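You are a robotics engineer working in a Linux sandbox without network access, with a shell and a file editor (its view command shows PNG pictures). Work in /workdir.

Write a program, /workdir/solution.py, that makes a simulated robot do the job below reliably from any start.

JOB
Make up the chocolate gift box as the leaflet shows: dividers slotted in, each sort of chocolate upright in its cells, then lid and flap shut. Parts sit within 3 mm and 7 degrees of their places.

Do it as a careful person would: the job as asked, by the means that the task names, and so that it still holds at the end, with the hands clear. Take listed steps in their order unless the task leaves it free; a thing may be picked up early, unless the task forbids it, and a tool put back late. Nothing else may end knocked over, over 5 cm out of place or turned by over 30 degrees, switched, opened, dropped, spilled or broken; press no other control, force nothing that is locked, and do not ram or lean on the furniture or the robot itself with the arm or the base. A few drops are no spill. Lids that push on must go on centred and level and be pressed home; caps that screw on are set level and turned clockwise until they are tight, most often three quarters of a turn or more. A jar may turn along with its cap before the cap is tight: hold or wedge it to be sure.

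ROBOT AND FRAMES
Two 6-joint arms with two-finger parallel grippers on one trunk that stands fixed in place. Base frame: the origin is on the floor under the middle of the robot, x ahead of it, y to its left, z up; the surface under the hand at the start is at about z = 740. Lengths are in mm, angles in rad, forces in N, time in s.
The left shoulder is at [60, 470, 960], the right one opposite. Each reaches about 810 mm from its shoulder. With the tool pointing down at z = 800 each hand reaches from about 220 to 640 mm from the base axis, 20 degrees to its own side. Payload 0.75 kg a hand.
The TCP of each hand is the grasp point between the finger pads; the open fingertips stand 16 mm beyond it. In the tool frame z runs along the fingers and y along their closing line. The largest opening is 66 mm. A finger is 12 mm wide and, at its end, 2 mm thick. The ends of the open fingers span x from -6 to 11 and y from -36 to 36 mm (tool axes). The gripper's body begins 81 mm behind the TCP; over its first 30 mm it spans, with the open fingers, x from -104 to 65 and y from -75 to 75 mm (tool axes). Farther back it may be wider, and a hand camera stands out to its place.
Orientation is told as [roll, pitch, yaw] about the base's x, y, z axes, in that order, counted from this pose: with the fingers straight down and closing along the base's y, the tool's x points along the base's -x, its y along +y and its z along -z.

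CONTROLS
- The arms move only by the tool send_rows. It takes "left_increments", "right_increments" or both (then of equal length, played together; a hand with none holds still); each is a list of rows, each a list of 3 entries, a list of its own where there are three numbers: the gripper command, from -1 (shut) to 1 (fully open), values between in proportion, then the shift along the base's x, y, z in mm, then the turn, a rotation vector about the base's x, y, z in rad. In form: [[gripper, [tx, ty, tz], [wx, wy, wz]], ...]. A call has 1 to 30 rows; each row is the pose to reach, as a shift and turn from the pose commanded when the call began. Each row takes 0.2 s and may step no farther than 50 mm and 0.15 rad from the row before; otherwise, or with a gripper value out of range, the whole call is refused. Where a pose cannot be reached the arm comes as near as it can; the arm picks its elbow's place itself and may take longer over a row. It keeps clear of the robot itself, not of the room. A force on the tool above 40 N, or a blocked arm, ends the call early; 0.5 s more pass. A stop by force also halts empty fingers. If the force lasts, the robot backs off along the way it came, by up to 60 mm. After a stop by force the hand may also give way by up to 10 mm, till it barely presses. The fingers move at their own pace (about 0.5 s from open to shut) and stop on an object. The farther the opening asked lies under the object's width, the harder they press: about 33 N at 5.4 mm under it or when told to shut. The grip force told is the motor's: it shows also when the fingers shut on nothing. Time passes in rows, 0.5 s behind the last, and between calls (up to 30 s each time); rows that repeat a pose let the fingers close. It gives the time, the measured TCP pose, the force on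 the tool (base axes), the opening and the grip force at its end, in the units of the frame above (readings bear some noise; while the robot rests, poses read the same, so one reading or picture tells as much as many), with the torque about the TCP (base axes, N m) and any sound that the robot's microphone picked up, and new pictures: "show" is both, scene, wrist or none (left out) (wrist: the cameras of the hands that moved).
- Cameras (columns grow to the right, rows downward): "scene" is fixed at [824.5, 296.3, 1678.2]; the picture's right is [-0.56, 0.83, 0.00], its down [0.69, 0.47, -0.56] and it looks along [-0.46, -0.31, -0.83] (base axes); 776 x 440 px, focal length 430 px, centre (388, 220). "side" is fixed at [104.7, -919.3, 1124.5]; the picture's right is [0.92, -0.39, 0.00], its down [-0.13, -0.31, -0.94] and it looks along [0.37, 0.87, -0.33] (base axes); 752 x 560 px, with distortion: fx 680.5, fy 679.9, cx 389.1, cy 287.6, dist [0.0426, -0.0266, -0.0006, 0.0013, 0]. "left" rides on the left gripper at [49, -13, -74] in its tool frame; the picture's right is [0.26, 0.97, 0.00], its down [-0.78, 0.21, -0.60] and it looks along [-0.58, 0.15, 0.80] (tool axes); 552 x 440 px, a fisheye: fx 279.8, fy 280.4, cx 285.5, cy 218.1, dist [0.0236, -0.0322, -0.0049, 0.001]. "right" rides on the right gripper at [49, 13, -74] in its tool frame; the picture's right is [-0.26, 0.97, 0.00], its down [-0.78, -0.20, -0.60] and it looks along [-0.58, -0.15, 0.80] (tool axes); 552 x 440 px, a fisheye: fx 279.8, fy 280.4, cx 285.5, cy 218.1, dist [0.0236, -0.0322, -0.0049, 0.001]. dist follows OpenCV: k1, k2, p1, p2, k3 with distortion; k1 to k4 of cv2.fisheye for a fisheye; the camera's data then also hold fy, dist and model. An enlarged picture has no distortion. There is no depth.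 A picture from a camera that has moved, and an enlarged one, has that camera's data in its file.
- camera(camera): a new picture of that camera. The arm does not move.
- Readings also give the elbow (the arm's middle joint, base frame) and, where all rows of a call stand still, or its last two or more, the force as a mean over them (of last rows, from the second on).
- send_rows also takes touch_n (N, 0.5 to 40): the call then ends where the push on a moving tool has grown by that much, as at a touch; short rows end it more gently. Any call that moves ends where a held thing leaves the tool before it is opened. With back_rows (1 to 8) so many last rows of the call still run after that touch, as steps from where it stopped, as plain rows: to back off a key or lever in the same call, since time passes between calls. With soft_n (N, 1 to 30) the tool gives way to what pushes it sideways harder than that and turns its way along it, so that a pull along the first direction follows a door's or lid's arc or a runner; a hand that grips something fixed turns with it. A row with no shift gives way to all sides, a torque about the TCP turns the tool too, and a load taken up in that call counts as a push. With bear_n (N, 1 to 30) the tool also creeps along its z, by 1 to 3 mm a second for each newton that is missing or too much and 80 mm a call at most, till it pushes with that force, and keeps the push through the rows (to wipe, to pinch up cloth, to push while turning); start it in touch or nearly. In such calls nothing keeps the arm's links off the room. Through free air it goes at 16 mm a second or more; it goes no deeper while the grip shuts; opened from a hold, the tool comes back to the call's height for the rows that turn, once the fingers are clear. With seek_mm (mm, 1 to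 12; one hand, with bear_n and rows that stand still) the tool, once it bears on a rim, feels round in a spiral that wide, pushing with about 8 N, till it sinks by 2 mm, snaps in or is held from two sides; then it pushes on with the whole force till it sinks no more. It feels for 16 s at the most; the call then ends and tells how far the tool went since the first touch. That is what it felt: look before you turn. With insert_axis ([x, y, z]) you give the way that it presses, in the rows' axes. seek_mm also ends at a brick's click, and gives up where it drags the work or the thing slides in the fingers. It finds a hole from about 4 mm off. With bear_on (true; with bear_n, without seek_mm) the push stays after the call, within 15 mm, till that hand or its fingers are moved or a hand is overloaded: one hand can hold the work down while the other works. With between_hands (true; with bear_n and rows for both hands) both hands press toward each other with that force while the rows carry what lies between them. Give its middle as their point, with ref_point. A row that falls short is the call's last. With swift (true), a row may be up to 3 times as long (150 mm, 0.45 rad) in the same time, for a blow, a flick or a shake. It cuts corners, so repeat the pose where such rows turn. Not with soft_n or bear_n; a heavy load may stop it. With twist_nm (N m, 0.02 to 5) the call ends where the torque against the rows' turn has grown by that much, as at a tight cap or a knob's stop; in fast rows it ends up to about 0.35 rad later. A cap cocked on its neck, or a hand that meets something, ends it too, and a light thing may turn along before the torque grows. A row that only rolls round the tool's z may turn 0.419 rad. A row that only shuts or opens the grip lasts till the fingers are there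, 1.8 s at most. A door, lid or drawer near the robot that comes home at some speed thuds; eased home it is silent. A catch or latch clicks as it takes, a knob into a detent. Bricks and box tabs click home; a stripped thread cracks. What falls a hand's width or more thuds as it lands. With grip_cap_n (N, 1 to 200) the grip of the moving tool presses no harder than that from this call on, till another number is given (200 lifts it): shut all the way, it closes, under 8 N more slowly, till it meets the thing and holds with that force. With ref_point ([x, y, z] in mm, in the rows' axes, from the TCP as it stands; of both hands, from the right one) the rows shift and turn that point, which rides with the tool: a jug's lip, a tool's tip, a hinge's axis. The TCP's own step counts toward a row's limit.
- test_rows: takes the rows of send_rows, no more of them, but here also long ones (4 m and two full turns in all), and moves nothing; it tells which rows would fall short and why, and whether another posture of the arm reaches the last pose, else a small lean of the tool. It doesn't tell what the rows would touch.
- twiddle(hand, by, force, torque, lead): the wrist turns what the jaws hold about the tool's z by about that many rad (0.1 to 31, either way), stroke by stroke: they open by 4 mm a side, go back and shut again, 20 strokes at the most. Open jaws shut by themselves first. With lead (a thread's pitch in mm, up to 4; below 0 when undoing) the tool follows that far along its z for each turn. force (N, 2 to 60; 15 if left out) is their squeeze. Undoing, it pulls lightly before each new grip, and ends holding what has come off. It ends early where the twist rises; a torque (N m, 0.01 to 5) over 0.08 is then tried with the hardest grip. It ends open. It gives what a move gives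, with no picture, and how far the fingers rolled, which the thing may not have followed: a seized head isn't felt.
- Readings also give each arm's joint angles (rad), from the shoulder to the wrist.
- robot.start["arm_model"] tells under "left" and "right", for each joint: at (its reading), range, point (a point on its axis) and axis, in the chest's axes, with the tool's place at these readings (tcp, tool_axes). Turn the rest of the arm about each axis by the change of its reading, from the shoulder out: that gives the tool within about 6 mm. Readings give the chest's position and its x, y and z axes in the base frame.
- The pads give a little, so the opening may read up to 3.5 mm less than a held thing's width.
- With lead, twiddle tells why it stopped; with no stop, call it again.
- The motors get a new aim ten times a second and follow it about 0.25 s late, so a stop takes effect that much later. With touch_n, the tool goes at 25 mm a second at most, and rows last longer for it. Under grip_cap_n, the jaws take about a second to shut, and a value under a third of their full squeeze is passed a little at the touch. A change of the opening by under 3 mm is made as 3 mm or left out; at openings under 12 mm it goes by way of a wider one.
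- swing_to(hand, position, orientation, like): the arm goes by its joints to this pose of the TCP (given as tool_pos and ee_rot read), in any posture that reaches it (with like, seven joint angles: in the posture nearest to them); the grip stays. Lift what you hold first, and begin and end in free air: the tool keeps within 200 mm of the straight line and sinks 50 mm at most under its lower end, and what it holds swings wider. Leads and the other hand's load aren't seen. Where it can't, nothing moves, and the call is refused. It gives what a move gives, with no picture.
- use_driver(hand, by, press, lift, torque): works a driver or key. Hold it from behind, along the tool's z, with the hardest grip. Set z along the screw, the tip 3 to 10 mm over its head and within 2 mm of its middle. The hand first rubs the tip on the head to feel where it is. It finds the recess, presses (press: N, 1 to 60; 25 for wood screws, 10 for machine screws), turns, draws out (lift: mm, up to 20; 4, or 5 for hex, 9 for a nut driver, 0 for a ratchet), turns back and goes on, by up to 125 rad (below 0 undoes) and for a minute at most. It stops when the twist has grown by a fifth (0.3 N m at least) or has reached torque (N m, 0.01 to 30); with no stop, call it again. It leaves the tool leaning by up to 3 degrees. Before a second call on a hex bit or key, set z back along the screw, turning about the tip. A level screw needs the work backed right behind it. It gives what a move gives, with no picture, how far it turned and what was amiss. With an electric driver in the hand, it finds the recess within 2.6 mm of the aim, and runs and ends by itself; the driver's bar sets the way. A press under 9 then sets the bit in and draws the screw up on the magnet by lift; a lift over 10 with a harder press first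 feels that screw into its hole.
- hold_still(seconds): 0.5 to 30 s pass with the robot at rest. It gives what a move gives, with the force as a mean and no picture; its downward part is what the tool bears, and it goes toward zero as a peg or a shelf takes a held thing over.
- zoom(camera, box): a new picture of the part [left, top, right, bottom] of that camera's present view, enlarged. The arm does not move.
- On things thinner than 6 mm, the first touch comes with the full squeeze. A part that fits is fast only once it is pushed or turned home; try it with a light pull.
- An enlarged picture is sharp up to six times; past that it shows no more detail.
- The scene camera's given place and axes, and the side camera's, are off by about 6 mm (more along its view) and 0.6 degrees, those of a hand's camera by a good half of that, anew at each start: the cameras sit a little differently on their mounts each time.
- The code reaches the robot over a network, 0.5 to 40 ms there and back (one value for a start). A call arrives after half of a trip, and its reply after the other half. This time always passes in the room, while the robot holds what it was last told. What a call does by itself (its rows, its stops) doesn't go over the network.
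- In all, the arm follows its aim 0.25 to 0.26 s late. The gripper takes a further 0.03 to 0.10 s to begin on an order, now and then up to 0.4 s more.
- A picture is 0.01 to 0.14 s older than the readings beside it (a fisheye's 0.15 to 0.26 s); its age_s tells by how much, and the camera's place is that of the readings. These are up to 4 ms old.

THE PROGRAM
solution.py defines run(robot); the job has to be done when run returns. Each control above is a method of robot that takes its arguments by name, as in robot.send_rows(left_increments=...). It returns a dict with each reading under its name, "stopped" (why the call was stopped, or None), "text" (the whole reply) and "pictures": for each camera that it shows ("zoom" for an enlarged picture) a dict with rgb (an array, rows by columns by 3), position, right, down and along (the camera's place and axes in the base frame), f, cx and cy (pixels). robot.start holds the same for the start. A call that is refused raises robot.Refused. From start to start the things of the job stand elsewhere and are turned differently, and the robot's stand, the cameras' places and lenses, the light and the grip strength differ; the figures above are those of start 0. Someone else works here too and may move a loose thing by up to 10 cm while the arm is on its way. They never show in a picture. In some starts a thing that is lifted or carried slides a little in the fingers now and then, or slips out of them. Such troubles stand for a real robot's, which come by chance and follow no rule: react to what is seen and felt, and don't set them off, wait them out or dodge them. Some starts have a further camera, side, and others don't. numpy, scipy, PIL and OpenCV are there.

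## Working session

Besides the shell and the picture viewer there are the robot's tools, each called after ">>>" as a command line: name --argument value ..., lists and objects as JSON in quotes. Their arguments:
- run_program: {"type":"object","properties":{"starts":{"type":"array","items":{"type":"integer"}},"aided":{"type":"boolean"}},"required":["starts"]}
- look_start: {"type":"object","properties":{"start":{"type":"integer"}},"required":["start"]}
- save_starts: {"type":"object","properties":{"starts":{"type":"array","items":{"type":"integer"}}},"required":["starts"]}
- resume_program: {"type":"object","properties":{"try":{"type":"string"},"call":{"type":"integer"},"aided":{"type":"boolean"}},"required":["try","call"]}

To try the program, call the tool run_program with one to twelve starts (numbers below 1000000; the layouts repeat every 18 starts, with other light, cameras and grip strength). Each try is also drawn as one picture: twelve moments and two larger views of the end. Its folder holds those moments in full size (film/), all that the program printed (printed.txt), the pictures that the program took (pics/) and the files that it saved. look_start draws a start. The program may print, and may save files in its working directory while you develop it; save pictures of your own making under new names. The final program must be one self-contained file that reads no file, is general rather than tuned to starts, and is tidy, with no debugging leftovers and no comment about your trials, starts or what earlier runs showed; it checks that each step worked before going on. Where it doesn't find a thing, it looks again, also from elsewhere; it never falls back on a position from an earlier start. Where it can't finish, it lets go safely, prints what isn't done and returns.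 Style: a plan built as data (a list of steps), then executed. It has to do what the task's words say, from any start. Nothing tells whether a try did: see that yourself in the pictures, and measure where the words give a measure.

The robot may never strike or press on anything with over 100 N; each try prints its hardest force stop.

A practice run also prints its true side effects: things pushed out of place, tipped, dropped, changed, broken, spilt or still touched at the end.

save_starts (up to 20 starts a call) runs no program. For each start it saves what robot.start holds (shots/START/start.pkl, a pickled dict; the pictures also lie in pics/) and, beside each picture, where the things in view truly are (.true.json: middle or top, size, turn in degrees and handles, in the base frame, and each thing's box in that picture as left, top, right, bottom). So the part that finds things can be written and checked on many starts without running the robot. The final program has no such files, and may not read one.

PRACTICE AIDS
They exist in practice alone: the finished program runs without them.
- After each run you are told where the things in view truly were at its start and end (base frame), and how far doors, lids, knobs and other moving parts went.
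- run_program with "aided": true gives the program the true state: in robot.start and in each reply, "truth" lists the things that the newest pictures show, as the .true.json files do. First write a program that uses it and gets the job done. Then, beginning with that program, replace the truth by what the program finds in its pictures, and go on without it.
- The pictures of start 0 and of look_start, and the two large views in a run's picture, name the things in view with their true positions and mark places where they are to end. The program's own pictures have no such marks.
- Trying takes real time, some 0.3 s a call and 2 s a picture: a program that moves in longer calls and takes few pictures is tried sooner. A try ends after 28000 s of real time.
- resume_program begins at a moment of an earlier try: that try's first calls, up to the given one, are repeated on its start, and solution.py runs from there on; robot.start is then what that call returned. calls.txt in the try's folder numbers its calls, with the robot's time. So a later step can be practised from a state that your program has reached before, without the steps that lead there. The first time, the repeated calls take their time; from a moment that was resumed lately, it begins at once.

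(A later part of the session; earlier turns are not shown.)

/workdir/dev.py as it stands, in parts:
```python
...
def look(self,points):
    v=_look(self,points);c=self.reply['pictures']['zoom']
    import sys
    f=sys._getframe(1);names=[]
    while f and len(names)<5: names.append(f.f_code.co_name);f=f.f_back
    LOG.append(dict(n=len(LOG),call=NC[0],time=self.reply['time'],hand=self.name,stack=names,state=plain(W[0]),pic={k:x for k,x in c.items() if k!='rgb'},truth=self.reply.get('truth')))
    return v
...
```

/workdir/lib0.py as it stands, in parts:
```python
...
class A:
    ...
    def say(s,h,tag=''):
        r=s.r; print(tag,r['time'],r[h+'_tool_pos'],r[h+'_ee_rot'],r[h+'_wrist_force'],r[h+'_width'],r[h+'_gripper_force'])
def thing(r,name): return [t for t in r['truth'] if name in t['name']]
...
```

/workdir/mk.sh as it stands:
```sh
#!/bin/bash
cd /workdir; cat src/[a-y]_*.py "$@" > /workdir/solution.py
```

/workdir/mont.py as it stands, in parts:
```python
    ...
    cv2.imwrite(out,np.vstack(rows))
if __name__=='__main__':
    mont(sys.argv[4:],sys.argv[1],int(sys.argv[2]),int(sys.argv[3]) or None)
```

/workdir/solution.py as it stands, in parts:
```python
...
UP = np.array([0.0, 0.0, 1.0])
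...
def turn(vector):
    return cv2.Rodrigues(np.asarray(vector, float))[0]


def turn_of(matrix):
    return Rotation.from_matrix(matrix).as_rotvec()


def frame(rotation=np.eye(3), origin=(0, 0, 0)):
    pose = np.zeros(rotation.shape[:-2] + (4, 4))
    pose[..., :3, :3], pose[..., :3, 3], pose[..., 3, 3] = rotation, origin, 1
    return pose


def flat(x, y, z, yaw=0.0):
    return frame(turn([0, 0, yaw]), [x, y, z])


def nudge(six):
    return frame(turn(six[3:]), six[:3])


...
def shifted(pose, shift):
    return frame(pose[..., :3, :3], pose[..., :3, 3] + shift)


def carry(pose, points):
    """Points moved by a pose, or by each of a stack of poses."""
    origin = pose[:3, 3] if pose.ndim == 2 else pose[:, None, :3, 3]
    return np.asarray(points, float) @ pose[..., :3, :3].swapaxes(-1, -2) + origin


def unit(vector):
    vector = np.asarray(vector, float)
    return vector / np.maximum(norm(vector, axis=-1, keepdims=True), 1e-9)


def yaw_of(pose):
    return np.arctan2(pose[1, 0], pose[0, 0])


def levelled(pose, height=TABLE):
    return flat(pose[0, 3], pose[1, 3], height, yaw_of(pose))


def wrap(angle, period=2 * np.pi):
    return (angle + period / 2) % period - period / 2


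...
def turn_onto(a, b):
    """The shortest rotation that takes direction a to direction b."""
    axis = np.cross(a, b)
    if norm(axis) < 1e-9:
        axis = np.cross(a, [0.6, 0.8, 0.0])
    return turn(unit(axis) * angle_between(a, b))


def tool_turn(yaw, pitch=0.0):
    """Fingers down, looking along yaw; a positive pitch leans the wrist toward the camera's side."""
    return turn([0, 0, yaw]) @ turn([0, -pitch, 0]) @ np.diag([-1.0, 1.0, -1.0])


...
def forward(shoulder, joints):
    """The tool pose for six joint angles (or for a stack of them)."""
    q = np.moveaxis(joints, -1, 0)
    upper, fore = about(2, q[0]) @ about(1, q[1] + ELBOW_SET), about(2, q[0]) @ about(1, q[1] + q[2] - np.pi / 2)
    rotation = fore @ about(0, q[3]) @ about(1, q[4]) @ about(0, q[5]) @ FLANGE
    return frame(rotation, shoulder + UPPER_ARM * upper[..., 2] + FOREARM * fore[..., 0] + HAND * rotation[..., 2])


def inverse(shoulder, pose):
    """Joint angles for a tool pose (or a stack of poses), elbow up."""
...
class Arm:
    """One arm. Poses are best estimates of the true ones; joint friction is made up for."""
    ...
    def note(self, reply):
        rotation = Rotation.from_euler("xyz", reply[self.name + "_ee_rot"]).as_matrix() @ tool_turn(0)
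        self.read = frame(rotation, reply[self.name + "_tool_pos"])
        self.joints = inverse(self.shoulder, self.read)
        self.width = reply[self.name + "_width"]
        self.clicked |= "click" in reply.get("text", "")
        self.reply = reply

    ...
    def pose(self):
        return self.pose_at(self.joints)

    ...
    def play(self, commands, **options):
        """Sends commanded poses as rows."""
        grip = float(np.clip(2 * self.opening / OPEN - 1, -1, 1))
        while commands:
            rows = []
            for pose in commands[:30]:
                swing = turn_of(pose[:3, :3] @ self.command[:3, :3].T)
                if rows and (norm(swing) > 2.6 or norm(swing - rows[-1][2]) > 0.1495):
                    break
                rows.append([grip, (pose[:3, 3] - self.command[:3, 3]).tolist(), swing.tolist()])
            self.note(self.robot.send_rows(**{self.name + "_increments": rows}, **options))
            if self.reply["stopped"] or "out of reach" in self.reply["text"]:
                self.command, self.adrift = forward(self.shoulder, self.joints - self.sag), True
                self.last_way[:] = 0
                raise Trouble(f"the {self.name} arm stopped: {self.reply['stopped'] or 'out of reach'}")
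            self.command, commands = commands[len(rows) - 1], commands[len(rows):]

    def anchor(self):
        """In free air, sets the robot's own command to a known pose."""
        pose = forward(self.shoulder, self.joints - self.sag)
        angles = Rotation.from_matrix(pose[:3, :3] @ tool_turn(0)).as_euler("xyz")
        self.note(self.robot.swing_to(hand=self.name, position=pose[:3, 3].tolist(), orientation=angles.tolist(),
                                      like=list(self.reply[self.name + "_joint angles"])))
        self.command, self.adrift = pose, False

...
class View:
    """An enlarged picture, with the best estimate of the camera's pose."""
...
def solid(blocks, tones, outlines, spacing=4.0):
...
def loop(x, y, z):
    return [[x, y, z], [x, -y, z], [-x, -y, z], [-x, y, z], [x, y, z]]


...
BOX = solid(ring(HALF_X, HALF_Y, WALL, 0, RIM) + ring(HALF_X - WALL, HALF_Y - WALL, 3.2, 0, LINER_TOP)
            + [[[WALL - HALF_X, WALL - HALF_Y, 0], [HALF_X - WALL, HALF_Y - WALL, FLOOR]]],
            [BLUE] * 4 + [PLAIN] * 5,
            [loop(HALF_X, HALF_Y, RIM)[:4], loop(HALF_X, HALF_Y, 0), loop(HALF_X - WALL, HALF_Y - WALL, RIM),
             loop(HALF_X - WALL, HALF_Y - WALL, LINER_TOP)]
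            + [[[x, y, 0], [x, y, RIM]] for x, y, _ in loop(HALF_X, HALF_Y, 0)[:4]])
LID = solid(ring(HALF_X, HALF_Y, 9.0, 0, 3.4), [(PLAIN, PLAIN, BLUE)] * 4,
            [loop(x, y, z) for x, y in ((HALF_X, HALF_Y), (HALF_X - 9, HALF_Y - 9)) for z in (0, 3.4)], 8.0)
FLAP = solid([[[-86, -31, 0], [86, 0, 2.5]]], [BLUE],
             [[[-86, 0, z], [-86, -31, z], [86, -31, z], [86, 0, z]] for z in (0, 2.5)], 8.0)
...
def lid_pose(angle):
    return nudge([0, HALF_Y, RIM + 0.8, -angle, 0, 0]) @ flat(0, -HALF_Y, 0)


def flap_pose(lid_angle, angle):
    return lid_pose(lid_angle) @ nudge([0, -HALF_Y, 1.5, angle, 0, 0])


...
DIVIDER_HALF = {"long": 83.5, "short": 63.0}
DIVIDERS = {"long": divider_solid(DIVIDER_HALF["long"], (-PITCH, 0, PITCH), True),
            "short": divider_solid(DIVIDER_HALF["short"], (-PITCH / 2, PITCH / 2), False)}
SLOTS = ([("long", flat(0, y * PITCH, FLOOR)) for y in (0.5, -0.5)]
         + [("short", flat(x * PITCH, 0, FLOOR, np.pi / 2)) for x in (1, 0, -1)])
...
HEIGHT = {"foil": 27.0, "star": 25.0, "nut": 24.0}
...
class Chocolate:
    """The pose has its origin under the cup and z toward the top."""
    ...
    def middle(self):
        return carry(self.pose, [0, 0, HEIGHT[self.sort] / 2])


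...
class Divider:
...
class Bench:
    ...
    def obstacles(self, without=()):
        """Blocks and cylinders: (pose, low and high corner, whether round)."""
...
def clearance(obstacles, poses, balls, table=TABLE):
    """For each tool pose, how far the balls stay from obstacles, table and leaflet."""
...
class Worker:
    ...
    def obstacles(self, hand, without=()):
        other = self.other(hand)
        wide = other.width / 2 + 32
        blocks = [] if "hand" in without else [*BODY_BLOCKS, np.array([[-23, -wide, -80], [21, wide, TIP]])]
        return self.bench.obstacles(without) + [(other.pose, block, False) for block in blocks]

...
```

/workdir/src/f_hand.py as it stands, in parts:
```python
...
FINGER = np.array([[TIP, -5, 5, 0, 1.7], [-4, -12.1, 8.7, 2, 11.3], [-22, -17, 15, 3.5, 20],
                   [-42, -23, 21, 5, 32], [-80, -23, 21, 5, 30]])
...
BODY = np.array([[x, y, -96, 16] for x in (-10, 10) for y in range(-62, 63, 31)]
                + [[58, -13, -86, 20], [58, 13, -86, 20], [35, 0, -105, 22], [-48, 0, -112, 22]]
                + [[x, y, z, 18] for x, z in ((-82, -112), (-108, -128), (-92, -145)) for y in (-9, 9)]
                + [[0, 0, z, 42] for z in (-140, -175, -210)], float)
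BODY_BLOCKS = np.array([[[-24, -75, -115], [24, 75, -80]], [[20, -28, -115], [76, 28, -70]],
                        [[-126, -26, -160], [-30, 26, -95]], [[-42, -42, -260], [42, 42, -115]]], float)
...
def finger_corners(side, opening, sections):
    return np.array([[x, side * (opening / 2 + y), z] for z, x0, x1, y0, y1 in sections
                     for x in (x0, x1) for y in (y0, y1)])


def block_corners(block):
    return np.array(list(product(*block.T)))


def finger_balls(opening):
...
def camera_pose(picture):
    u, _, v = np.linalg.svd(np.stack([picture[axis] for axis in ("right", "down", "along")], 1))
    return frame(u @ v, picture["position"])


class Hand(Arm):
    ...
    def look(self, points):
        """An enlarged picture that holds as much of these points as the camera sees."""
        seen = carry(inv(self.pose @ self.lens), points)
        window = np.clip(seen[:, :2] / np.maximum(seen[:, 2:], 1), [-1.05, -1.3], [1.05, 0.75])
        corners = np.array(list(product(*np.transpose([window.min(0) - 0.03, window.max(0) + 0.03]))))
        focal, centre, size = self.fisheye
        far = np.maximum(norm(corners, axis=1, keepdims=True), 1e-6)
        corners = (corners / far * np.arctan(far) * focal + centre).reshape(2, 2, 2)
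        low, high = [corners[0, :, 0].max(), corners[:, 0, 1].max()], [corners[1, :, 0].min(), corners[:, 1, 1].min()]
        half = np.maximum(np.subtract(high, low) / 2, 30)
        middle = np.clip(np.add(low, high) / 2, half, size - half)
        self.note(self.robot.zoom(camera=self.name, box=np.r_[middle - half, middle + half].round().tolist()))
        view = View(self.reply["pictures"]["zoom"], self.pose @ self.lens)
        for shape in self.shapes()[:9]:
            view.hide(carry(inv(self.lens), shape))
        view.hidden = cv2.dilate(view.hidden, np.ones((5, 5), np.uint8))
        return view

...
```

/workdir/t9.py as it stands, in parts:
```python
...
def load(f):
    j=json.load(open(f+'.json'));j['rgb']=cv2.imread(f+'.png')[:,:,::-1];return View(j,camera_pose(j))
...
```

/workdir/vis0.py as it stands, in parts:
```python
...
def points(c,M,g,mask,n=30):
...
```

```bash
cd /workdir && python3 - <<'E'
s=open('src/f_hand.py').read()
s=s.replace('''        self.note(self.robot.zoom(camera=self.name, box=np.r_[middle - half, middle + half].round().tolist()))
        view = View(self.reply["pictures"]["zoom"], self.pose @ self.lens)
''','''        reply = self.robot.zoom(camera=self.name, box=np.r_[middle - half, middle + half].round().tolist())
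        view = View(reply["pictures"]["zoom"], self.pose @ self.lens)
''')
open('src/f_hand.py','w').write(s)
s=open('dev.py').read()
s=s.replace("c=self.reply['pictures']['zoom']","r=self.robot.last;c=r['pictures']['zoom']").replace("truth=self.reply.get('truth')","truth=r.get('truth')")
open('dev.py','w').write(s)
E
cat > mock.py <<'E'
"""Offline stand-in for smoke tests: python3 mock.py seed [save]  (runs solution.py)"""
import sys,os,pickle,time,numpy as np,cv2
G={};exec(compile(open('/workdir/solution.py').read(),'solution.py','exec'),G);globals().update({k:v for k,v in G.items() if not k.startswith('__')})
S0=pickle.load(open('/workdir/shots/0/start.pkl','rb'))
COL=dict(table=(140,160,172),white=(215,213,210),wood=(205,170,115),gold=(135,112,22),grey=(160,152,135),blue=(12,80,150),cup=(62,32,20),nut=(95,48,28),star=(215,205,170),foil=(150,12,28),black=(28,28,30),kernel=(170,110,45))
class Mock:
    class Refused(Exception): pass
    def __init__(s,seed,save=None,slips=0):
        s.rs=rs=np.random.RandomState(seed);s.t=0;s.save=save;s.n=0;s.slips=slips;s.worst={};s.heard=[]
        y=rs.uniform(0,1)**2*160
        s.tray=flat(rs.uniform(400,480),y-rs.uniform(275,320),755,rs.uniform(-.06,.06));s.rack=flat(rs.uniform(400,500),y+rs.uniform(275,320),755,rs.uniform(-.25,.25))
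        s.box=flat(rs.uniform(370,510),y+10,740,rs.uniform(-3.14,3.14));s.lid=2.09;s.flap=0
        s.div=[Divider(k,s.rack@flat(x*42,0,0,np.pi/2)) for k,x in zip(['short']*3+['long']*2,range(-2,3))]
        s.choc=[]
        for k in range(12):
            sort=['foil','star','nut'][k%3]
            while 1:
                on=k<6 and rs.rand()<.95
                p=rs.uniform(-1,1,2)*([90,115] if on else [175,210])
                if not on and (abs(p)<[128,153]).all(): continue
                P=carry(s.tray,[*p,0]);b=abs(carry(inv(s.box),P)[:2])
                if (b<[106,86]).all() or P[0]<235 or any(norm(c.middle[:2]-P[:2])<48 for c in s.choc): continue
                break
            c=Chocolate(sort,nudge([0,0,0,0,0,rs.uniform(-3,3)])@nudge([0,0,0,0 if on else rs.choice([0,1.57,1.57,3.14]),0,0]));c.pose[:3,3]+=[P[0],P[1],800]-c.middle;s.rest(c);s.choc.append(c)
        s.A={}
        for h in('left','right'):
            a=Arm(type('R',(),dict(start=S0)),h);a.bias=rs.randn(6)*.018;a.mount=inv(a.read)@camera_pose(S0['pictures'][h]);a.lens=shifted(a.mount,rs.randn(3)*2.8)@nudge([0,0,0,*rs.randn(3)*.003]);a.held=None;a.w=66.;s.A[h]=a
        s.start=dict(S0)
    def support(s,p):
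        if (abs(carry(inv(s.box),p)[:2])<[84,63]).all(): return 743.5
        return 755 if any((abs(carry(inv(b),p)[:2])<[110,135]).all() for b in(s.tray,s.rack)) else 740
    def rest(s,c):
        a=c.pose[:3,2];m=c.middle;to=UP if a[2]>.7 else -UP if a[2]<-.7 else unit(a*[1,1,0])
        c.pose=frame(turn_onto(a,to)@c.pose[:3,:3]);z=s.support(m)+(HEIGHT[c.sort]/2 if abs(to[2])>.5 else 13.3)
        c.pose[:3,3]+=[m[0],m[1],z]-c.middle;return m[2]-z
    def reply(s,**k):
        r=dict(time=round(s.t,1),stopped=None,text='\n'.join('heard: '+h for h in s.heard),pictures={},**k);s.heard=[]
        for h,a in s.A.items():
            p=forward(a.shoulder,a.joints);r[h+'_tool_pos']=(p[:3,3]+s.rs.randn(3)*.1).round(1).tolist();r[h+'_ee_rot']=Rotation.from_matrix(p[:3,:3]@tool_turn(0)).as_euler('xyz').round(3).tolist();r[h+'_width']=round(a.w,1);r[h+'_joint angles']=[0]*7;r[h+'_gripper_force']=5.*(a.held is not None);r[h+'_wrist_force']=[0,0,0]
        return r
    def getp(s,o): return s.box if o=='box' else o.pose
    def setp(s,o,p):
        if o=='box':
            D=p@inv(s.box)
            for q in s.div+s.choc:
                if (abs(carry(inv(s.box),q.pose[:3,3])-[0,0,15])<[84,63,20]).all(): q.pose=D@q.pose
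            s.box=p
        else: o.pose=p
    def drop(s,a,why=''):
        o=a.held;a.held=None
        if o=='box': h=s.box[2,3]-740;s.setp(o,levelled(s.box))
        elif o in s.choc: h=s.rest(o)
        else:
            h=o.pose[2,3]-s.support(o.pose[:3,3]);rel=inv(s.box)@o.pose
            for k,p in SLOTS:
                e=carry(inv(p)@rel,[[x*DIVIDER_HALF[k],0,0] for x in(-1,1)])
                if k==o.kind and abs(e[:,1]).max()<2 and abs(e[:,0].sum())<4 and e[:,2].max()<15: o.pose=s.box@p;break
            else:
                if h<8 and o.pose[2,2]>.9 and s.support(o.pose[:3,3])==755: o.pose=levelled(o.pose,755)
                else:
                    z=s.support(o.pose[:3,3]);o.pose=levelled(o.pose,{743.5:775.5,755:761.5}.get(z,741.5))@nudge([0,11,0,np.pi/2,0,0]);why+=' divider fell flat'
        if why or abs(h)>4: print('  [mock] released',getattr(o,'sort',getattr(o,'kind',o)),'from',round(h,1),why)
    def fingers(s,a,want):
        T=a.pose
        if a.held is not None:
            if want>a.w+1: s.drop(a);a.w=want
            return
        if want<a.w:
            for o in s.choc+s.div+['box']:
                rel=inv(T)@s.getp(o)
                if o=='box': P=np.array([[x,y,z] for x,y in solid([],[],[loop(84,63.5,0)],3).points[:,:2] for z in(22,28,33)])
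                elif o in s.choc: P=np.array([[12.3*np.cos(t),12.3*np.sin(t),z] for t in np.arange(0,6.28,.1) for z in np.linspace(0,HEIGHT[o.sort],9)])
                else: P=np.array([[x,y,z] for x in np.arange(-DIVIDER_HALF[o.kind],DIVIDER_HALF[o.kind],2) for y in(-1.5,1.5) for z in np.linspace(0,22,9)])
                Q=carry(rel,P);Q=Q[(abs(Q[:,0])<5)&(Q[:,2]<16)&(Q[:,2]>-10)&(abs(Q[:,1])<a.w/2+1)]
                if len(Q)>2:
                    w=np.ptp(Q[:,1])+(4 if o=='box' else 0)
                    if w>want:
                        a.w=w;a.held=o
                        for b in s.A.values():
                            if b is not a and b.held is o: b.held=None;b.w=b.w
                        if o in s.div:
                            n=rel[:3,1] if abs(rel[1,1])>.7 else rel[:3,2];R=turn_onto(n*np.sign(n[1]),[0,1,0]);c=Q.mean(0);rel=frame(R,c-R@c)@rel
                        a.rel=shifted(rel,[0,-(Q[:,1].max()+Q[:,1].min())/2,0]);s.setp(o,T@a.rel);return
        a.w=max(want,.2)
    def goto(s,a,pose):
        q=inverse(a.shoulder,pose)
        if norm(forward(a.shoulder,q)[:3,3]-pose[:3,3])>1 or q[1]>1.24 or q[4]>2.2 or abs(q[5])>3.06: return False
        if abs(q-a.joints).max()>.7: print('  [mock] joint jump',q-a.joints)
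        band=np.array([6,12,9,4,4,7])*1e-3;q=q+np.array([0,13,9,0,0,0])*1e-3
        new=np.clip(a.joints,q-band,q+band);a.joints=new+(new!=a.joints)*s.rs.randn(6)*.0006;a.command=pose
        if a.held is not None:
            s.setp(a.held,a.pose@a.rel)
            if a.held!='box' and s.rs.rand()<s.slips and a.pose[2,3]>800:
                if s.rs.rand()<.5: s.drop(a,'SLIP');a.w=.2 if a.opening<10 else a.opening
                else: a.rel=nudge([s.rs.randn()*2,0,abs(s.rs.randn())*2,0,s.rs.randn()*.07,0])@a.rel;print('  [mock] slid')
        tip=carry(inv(s.box)@a.pose,[0,0,16]);d=tip[1:]-[66.8,35];ang=np.arctan2(d[1],-d[0])%6.283
        if s.lid>0 and abs(tip[0])<90 and 60<norm(d)<165 and s.lid-.1<ang<s.lid+.08: s.lid=min(s.lid,ang-.1);s.lid*=s.lid>.85
        d=tip[1:]-[-66.8,36];ang=np.arctan2(-d[1],-d[0])
        if s.lid==0 and s.flap<1.5 and abs(tip[0])<86 and norm(d)<36 and 0<ang<1.7:
            s.flap=max(s.flap,ang+.15)
            if s.flap>1.3: s.flap=1.57;s.heard.append('click')
        b=Bench(s.box,s.lid,s.flap,[],[o for o in s.div],s.choc,{},[(s.tray,(110,135)),(s.rack,(110,135))])
        g=clearance(b.obstacles([x.held for x in s.A.values()]),a.pose[None],np.vstack([finger_balls(a.w),BODY]))[0]
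        if g<-1.5:
            f=sys._getframe(1);n=[]
            while f: n.append(f.f_code.co_name);f=f.f_back
            k='<'.join(x for x in n if x not in('send_rows','call','play','follow','<module>'))[:70];s.worst[k]=round(min(s.worst.get(k,0),g),1)
        return True
    def send_rows(s,left_increments=None,right_increments=None,**k):
        h='left' if left_increments else 'right';rows=left_increments or right_increments;a=s.A[h];c=a.command;assert 1<=len(rows)<=30;pv=[0,np.zeros(3),np.zeros(3)];s.n+=1
        for r in rows:
            if norm(np.subtract(r[1],pv[1]))>50 or norm(turn_of(turn(r[2])@turn(pv[2]).T))>.15 or abs(r[0])>1: raise s.Refused('row')
            pv=r;s.t+=.2;a.opening=(r[0]+1)*33
            if not s.goto(a,frame(turn(r[2])@c[:3,:3],c[:3,3]+r[1])): print('  [mock] out of reach');return dict(s.reply(),text='hand out of reach')
            s.fingers(a,a.opening)
        s.t+=.5;return s.reply()
    def hold_still(s,seconds): s.t+=seconds;return s.reply()
    def swing_to(s,hand,position,orientation,like=None):
        assert s.goto(s.A[hand],frame(Rotation.from_euler('xyz',orientation).as_matrix()@tool_turn(0),position));return s.reply()
    def zoom(s,camera,box):
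        a=s.A[camera];assert 0<=box[0]<box[2]<=552 and 0<=box[1]<box[3]<=440,box
        U=(np.array(list(product(box[::2],box[1::2])))-[285.5,218.1])/280;r=norm(U,axis=1,keepdims=True)+1e-9;U=U/r*np.tan(r);f=552/np.ptp(U,axis=0).max();c=276-f*(U.max(0)+U.min(0))/2
        cam=a.pose@a.lens;N=552;uv=np.stack(np.meshgrid(np.arange(N),np.arange(N)),-1);D=np.concatenate([(uv-c)/f,np.ones((N,N,1))],-1).astype(np.float32)
        Z=np.full((N,N),1e9,np.float32);I=np.full((N,N,3),200,np.float32)
        def prim(pose,blk,cols,rnd=False):
            blk=np.array(blk,np.float32);M=inv(cam)@pose;X=carry(M,block_corners(blk))
            if X[:,2].max()<1: return
            if X[:,2].min()>1: u=X[:,:2]/X[:,2:]*f+c;lo=np.clip(u.min(0),0,N).astype(int);hi=np.clip(u.max(0)+2,0,N).astype(int)
            else: lo,hi=(0,0),(N,N)
            w=np.s_[lo[1]:hi[1],lo[0]:hi[0]];d=D[w]@M[:3,:3].astype(np.float32);o=inv(M)[:3,3].astype(np.float32)
            if d.size==0: return
            with np.errstate(all='ignore'):
                t0=(blk[0]-o)/d;t1=(blk[1]-o)/d;en=np.minimum(t0,t1);ex=np.maximum(t0,t1)
                if rnd:
                    A=(d[...,:2]**2).sum(-1);B=d[...,:2]@o[:2];q=np.sqrt(B*B-A*(o[:2]@o[:2]-blk[1,0]**2));en[...,0]=en[...,1]=(-B-q)/A;ex[...,0]=ex[...,1]=(-B+q)/A
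                t=np.maximum(np.maximum(en[...,0],en[...,1]),en[...,2]);ok=(t<=np.minimum(np.minimum(ex[...,0],ex[...,1]),ex[...,2]))&(t>0)&(t<Z[w])
            cols=[cols]*3 if isinstance(cols,str) else cols
            Z[w][ok]=t[ok];I[w][ok]=(np.array([COL[k] for k in cols])*[[.8],[.85],[1]])[en[ok].argmax(-1)]
        E=np.eye(4);prim(E,[[170,-520,700],[900,700,740]],'table');prim(E,[[-200,-700,790],[192,700,833]],'black')
        for b in(s.tray,s.rack): prim(b,[[-110,-135,-15],[110,135,0]],'wood')
        prim(s.tray,[[-100,-125,-1],[100,125,.1]],'white');prim(nudge([660,100,740,0,.5,0]),[[0,-210,0],[2,210,300]],'white')
        for x in range(-2,3):
            for dx in(-4.5,4.5): prim(s.rack@flat(x*42+dx,0,0),[[-2.5,-40,0],[2.5,40,5]],'wood')
        for m,p in [(BOX,s.box),(LID,s.box@lid_pose(s.lid)),(FLAP,s.box@flap_pose(s.lid,s.flap))]+[(DIVIDERS[d.kind],d.pose) for d in s.div]:
            for b,t in zip(m.blocks,m.tones): prim(p,b,[{1:'blue',-1:'gold',0:'grey' if -1 in t else 'white'}[k] for k in t])
        for o in s.choc:
            H=HEIGHT[o.sort]
            for r,z0,z1,k in [(12.3,0,3.5,'cup'),(12.8,3.5,7,'cup'),(13.3,7,10.5,'cup')]+([(12.25,10.5,19.5,'nut'),(9,19.5,21,'nut'),(3.3,21,24,'kernel')] if o.sort=='nut' else [(12.25,10.5,H-2,o.sort),(11.3,H-2,H,o.sort)])+[(5,H,H+.1,'cup')]*(o.sort=='star'): prim(o.pose,[[-r,-r,z0],[r,r,z1]],k,True)
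        for b in s.A.values():
            if b is not a:
                for blk in BODY_BLOCKS: prim(b.pose,blk,'black')
            for side in(-1,1):
                for k in range(4):
                    X=carry(inv(cam)@b.pose,finger_corners(side,b.w,FINGER[k:k+2]))
                    if X[:,2].min()<2 and b is not a: continue
                    m=np.zeros((N,N),np.uint8);cv2.fillConvexPoly(m,cv2.convexHull(((X[:,:2]/np.maximum(X[:,2:],2)*f+c)*8).clip(-1e5,1e5).astype(np.int32)),1,shift=3);I[(m>0)&(Z>X[:,2].mean()-8)]=COL['black']
        rgb=np.clip(cv2.GaussianBlur(I,(0,0),.7)+s.rs.randn(N,N,1)*1.5,0,255).astype(np.uint8);s.n+=1
        if s.save: cv2.imwrite(f'{s.save}/{s.n:03d}_zoom.png',rgb[:,:,::-1])
        g=forward(a.shoulder,a.joints)@a.mount
        return dict(time=round(s.t,1),text='',stopped=None,pictures=dict(zoom=dict(rgb=rgb,f=f,cx=c[0],cy=c[1],position=g[:3,3],right=g[:3,0],down=g[:3,1],along=g[:3,2])))
    def report(s):
        L=[carry(inv(s.box),c.middle) for c in s.choc];e=[norm(wrap(p[:2]-[20.5,0],41)) for p,c in zip(L,s.choc) if abs(p[0])<84 and abs(p[1])<63 and c.pose[2,2]>.99]
        print('[mock] t',round(s.t),'calls',s.n,'box',s.box[:2,3].round(),round(np.degrees(yaw_of(s.box))),'seated',sum(any(k==d.kind and norm((s.box@p-d.pose)[:3,3])<.5 for k,p in SLOTS) for d in s.div),'chocs',len(e),round(max(e+[0]),1),'lid',round(s.lid,2),round(s.flap,2),'hits',s.worst)
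if __name__=='__main__':
    os.makedirs('/workdir/m/pics',exist_ok=True);os.chdir('/workdir/m');os.system('rm -f pics/*')
    for seed in sys.argv[1].split(','):
        t=time.time();m=Mock(int(seed),'pics' if ',' not in sys.argv[1] else None,float(sys.argv[2]) if len(sys.argv)>2 else 0);G['MOCK']=m
        print('--- seed',seed,'box',m.box[:2,3].round(),round(np.degrees(yaw_of(m.box))));G['run'](m);m.report();print('real',round(time.time()-t))
E
./mk.sh dev.py e11.py && python3 mock.py 1 2>&1 | tail -20; cat m/dbg.txt
```

```text
--- seed 1 box [418.  38.] -37
[array([ 51.6, -11.5, -73.3]), array([ 54.1,   9.1, -78. ])]
[410.3  46.4] -36.58684686794225
8 [0.4 0.6 0.4 1.1 0.8 0.3] [416.9  39. ] [  0.3  -6.4 -18.6   1.1   0.3   0.7] [11.5 -2.5  4.2  0.4 24.6 22.7] -36.68926087829128
[mock] t 91 calls 47 box [418.  38.] -37 seated 0 chocs 0 0 lid 2.09 0 hits {}
real 4
== fingers call 6 pic 2 t 6.8 real 0 cpu 1
== find call 9 pic 3 t 13.0 real 1 cpu 1
1 [0.  0.  0.1 0.1 0.1 0. ] [414.8  43.7] [ -0.  -14.6  -7.7   3.8   3.6   0.9] [0. 0. 0. 0. 0. 0.]
2 [0.1 0.  0.6 0.3 0.4 0. ] [416.3  41.4] [ -0.   -9.1 -13.3   3.1   0.8  -0.8] [0. 0. 0. 0. 0. 0.]
3 [0.1 0.5 0.6 0.6 0.5 0.1] [415.9  39.6] [  0.   -7.9 -16.7   0.2   1.4   1.4] [0. 0. 0. 0. 0. 0.]
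4 [0.1 0.6 0.5 0.5 0.8 0.2] [416.5  39.1] [  0.   -7.1 -17.5   1.   -0.    2.2] [0. 0. 0. 0. 0. 0.]
5 [0.3 0.6 0.4 0.7 0.8 0.3] [415.9  38. ] [ -2.2  -5.9 -19.4   1.3   0.6  -1.7] [ 8.9 -2.5  3.6  5.3 28.  17.3]
6 [0.3 0.6 0.4 1.4 0.8 0.3] [417.7  39.6] [  2.   -6.  -19.3   1.4   0.6  -1.4] [ 9.8 -1.   3.3  1.8 21.7 16.8]
7 [0.4 0.6 0.4 1.1 0.8 0.3] [416.9  39. ] [  0.3  -6.3 -18.6   1.1   0.3   0.7] [11.8 -2.4  4.1 -0.1 24.2 23.4]
8 [0.4 0.6 0.4 1.1 0.8 0.3] [416.9  39. ] [  0.3  -6.4 -18.6   1.1   0.3   0.7] [11.5 -2.5  4.2  0.4 24.6 22.7]
== cal call 30 pic 11 t 57.1 real 3 cpu 3
== survey call 48 pic 19 t 87.7 real 4 cpu 5
```

```bash
cd /workdir; ls -la . src; wc -l src/*.py dev.py mock.py e11.py
```

```text
.:
total 280
drwxr-xr-x  9 agent agent  4096 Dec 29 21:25 .
drwxr-xr-x 22 root  root   4096 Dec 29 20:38 ..
-rw-r--r--  1 agent agent  3167 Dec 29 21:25 dev.py
-rw-r--r--  1 agent agent   339 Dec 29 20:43 e1.py
-rw-r--r--  1 agent agent  1999 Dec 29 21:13 e10.py
-rw-r--r--  1 agent agent  1606 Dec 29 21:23 e11.py
-rw-r--r--  1 agent agent  1176 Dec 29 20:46 e2.py
-rw-r--r--  1 agent agent  1580 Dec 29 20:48 e3.py
-rw-r--r--  1 agent agent   954 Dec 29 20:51 e4.py
-rw-r--r--  1 agent agent   997 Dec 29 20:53 e5.py
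-rw-r--r--  1 agent agent   801 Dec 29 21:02 e6.py
-rw-r--r--  1 agent agent  1038 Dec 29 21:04 e7.py
-rw-r--r--  1 agent agent  1049 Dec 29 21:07 e8.py
-rw-r--r--  1 agent agent   740 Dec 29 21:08 e9.py
-rw-r--r--  1 agent agent 68117 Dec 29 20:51 kin0.pkl
-rw-r--r--  1 agent agent  3455 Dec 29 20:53 lib0.py
drwxr-xr-x  3 agent agent  4096 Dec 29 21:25 m
-rwxr-xr-x  1 agent agent    72 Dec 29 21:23 mk.sh
-rw-r--r--  1 agent agent 12969 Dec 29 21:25 mock.py
-rw-r--r--  1 agent agent   866 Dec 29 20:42 mont.py
drwxr-xr-x  2 agent agent  4096 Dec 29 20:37 pics
drwxr-xr-x 28 agent agent  4096 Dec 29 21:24 runs
drwxr-xr-x 35 agent agent  4096 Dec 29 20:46 shots
-rw-r--r--  1 agent agent 48792 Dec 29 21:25 solution.py
drwxr-xr-x  2 agent agent  4096 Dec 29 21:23 src
drwxr-xr-x  3 agent agent  4096 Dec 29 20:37 start0
-rw-r--r--  1 agent agent  1337 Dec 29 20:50 t1.py
-rw-r--r--  1 agent agent   719 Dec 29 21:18 t10.py
-rw-r--r--  1 agent agent  1454 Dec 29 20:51 t2.py
-rw-r--r--  1 agent agent   724 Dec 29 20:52 t3.py
-rw-r--r--  1 agent agent   601 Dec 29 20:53 t4.py
-rw-r--r--  1 agent agent  1243 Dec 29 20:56 t5.py
-rw-r--r--  1 agent agent  2970 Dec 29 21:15 t6.py
-rw-r--r--  1 agent agent  1649 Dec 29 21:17 t7.py
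-rw-r--r--  1 agent agent  1292 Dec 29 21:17 t8.py
-rw-r--r--  1 agent agent  3998 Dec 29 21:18 t9.py
drwxr-xr-x  2 agent agent  4096 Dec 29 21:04 v
-rw-r--r--  1 agent agent  4972 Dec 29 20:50 vis0.py

src:
total 64
drwxr-xr-x 2 agent agent  4096 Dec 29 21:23 .
drwxr-xr-x 9 agent agent  4096 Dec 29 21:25 ..
-rw-r--r-- 1 agent agent  2627 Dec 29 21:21 a_base.py
-rw-r--r-- 1 agent agent  8190 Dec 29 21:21 b_arm.py
-rw-r--r-- 1 agent agent  4988 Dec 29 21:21 c_view.py
-rw-r--r-- 1 agent agent  7562 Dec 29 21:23 d_solids.py
-rw-r--r-- 1 agent agent   566 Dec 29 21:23 e_choc.py
-rw-r--r-- 1 agent agent  5519 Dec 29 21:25 f_hand.py
-rw-r--r-- 1 agent agent  3984 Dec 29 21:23 g_bench.py
-rw-r--r-- 1 agent agent 10583 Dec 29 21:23 h_worker.py
   95 src/a_base.py
  165 src/b_arm.py
  118 src/c_view.py
  145 src/d_solids.py
   22 src/e_choc.py
  104 src/f_hand.py
   74 src/g_bench.py
  209 src/h_worker.py
   61 dev.py
  168 mock.py
   30 e11.py
 1191 total
```

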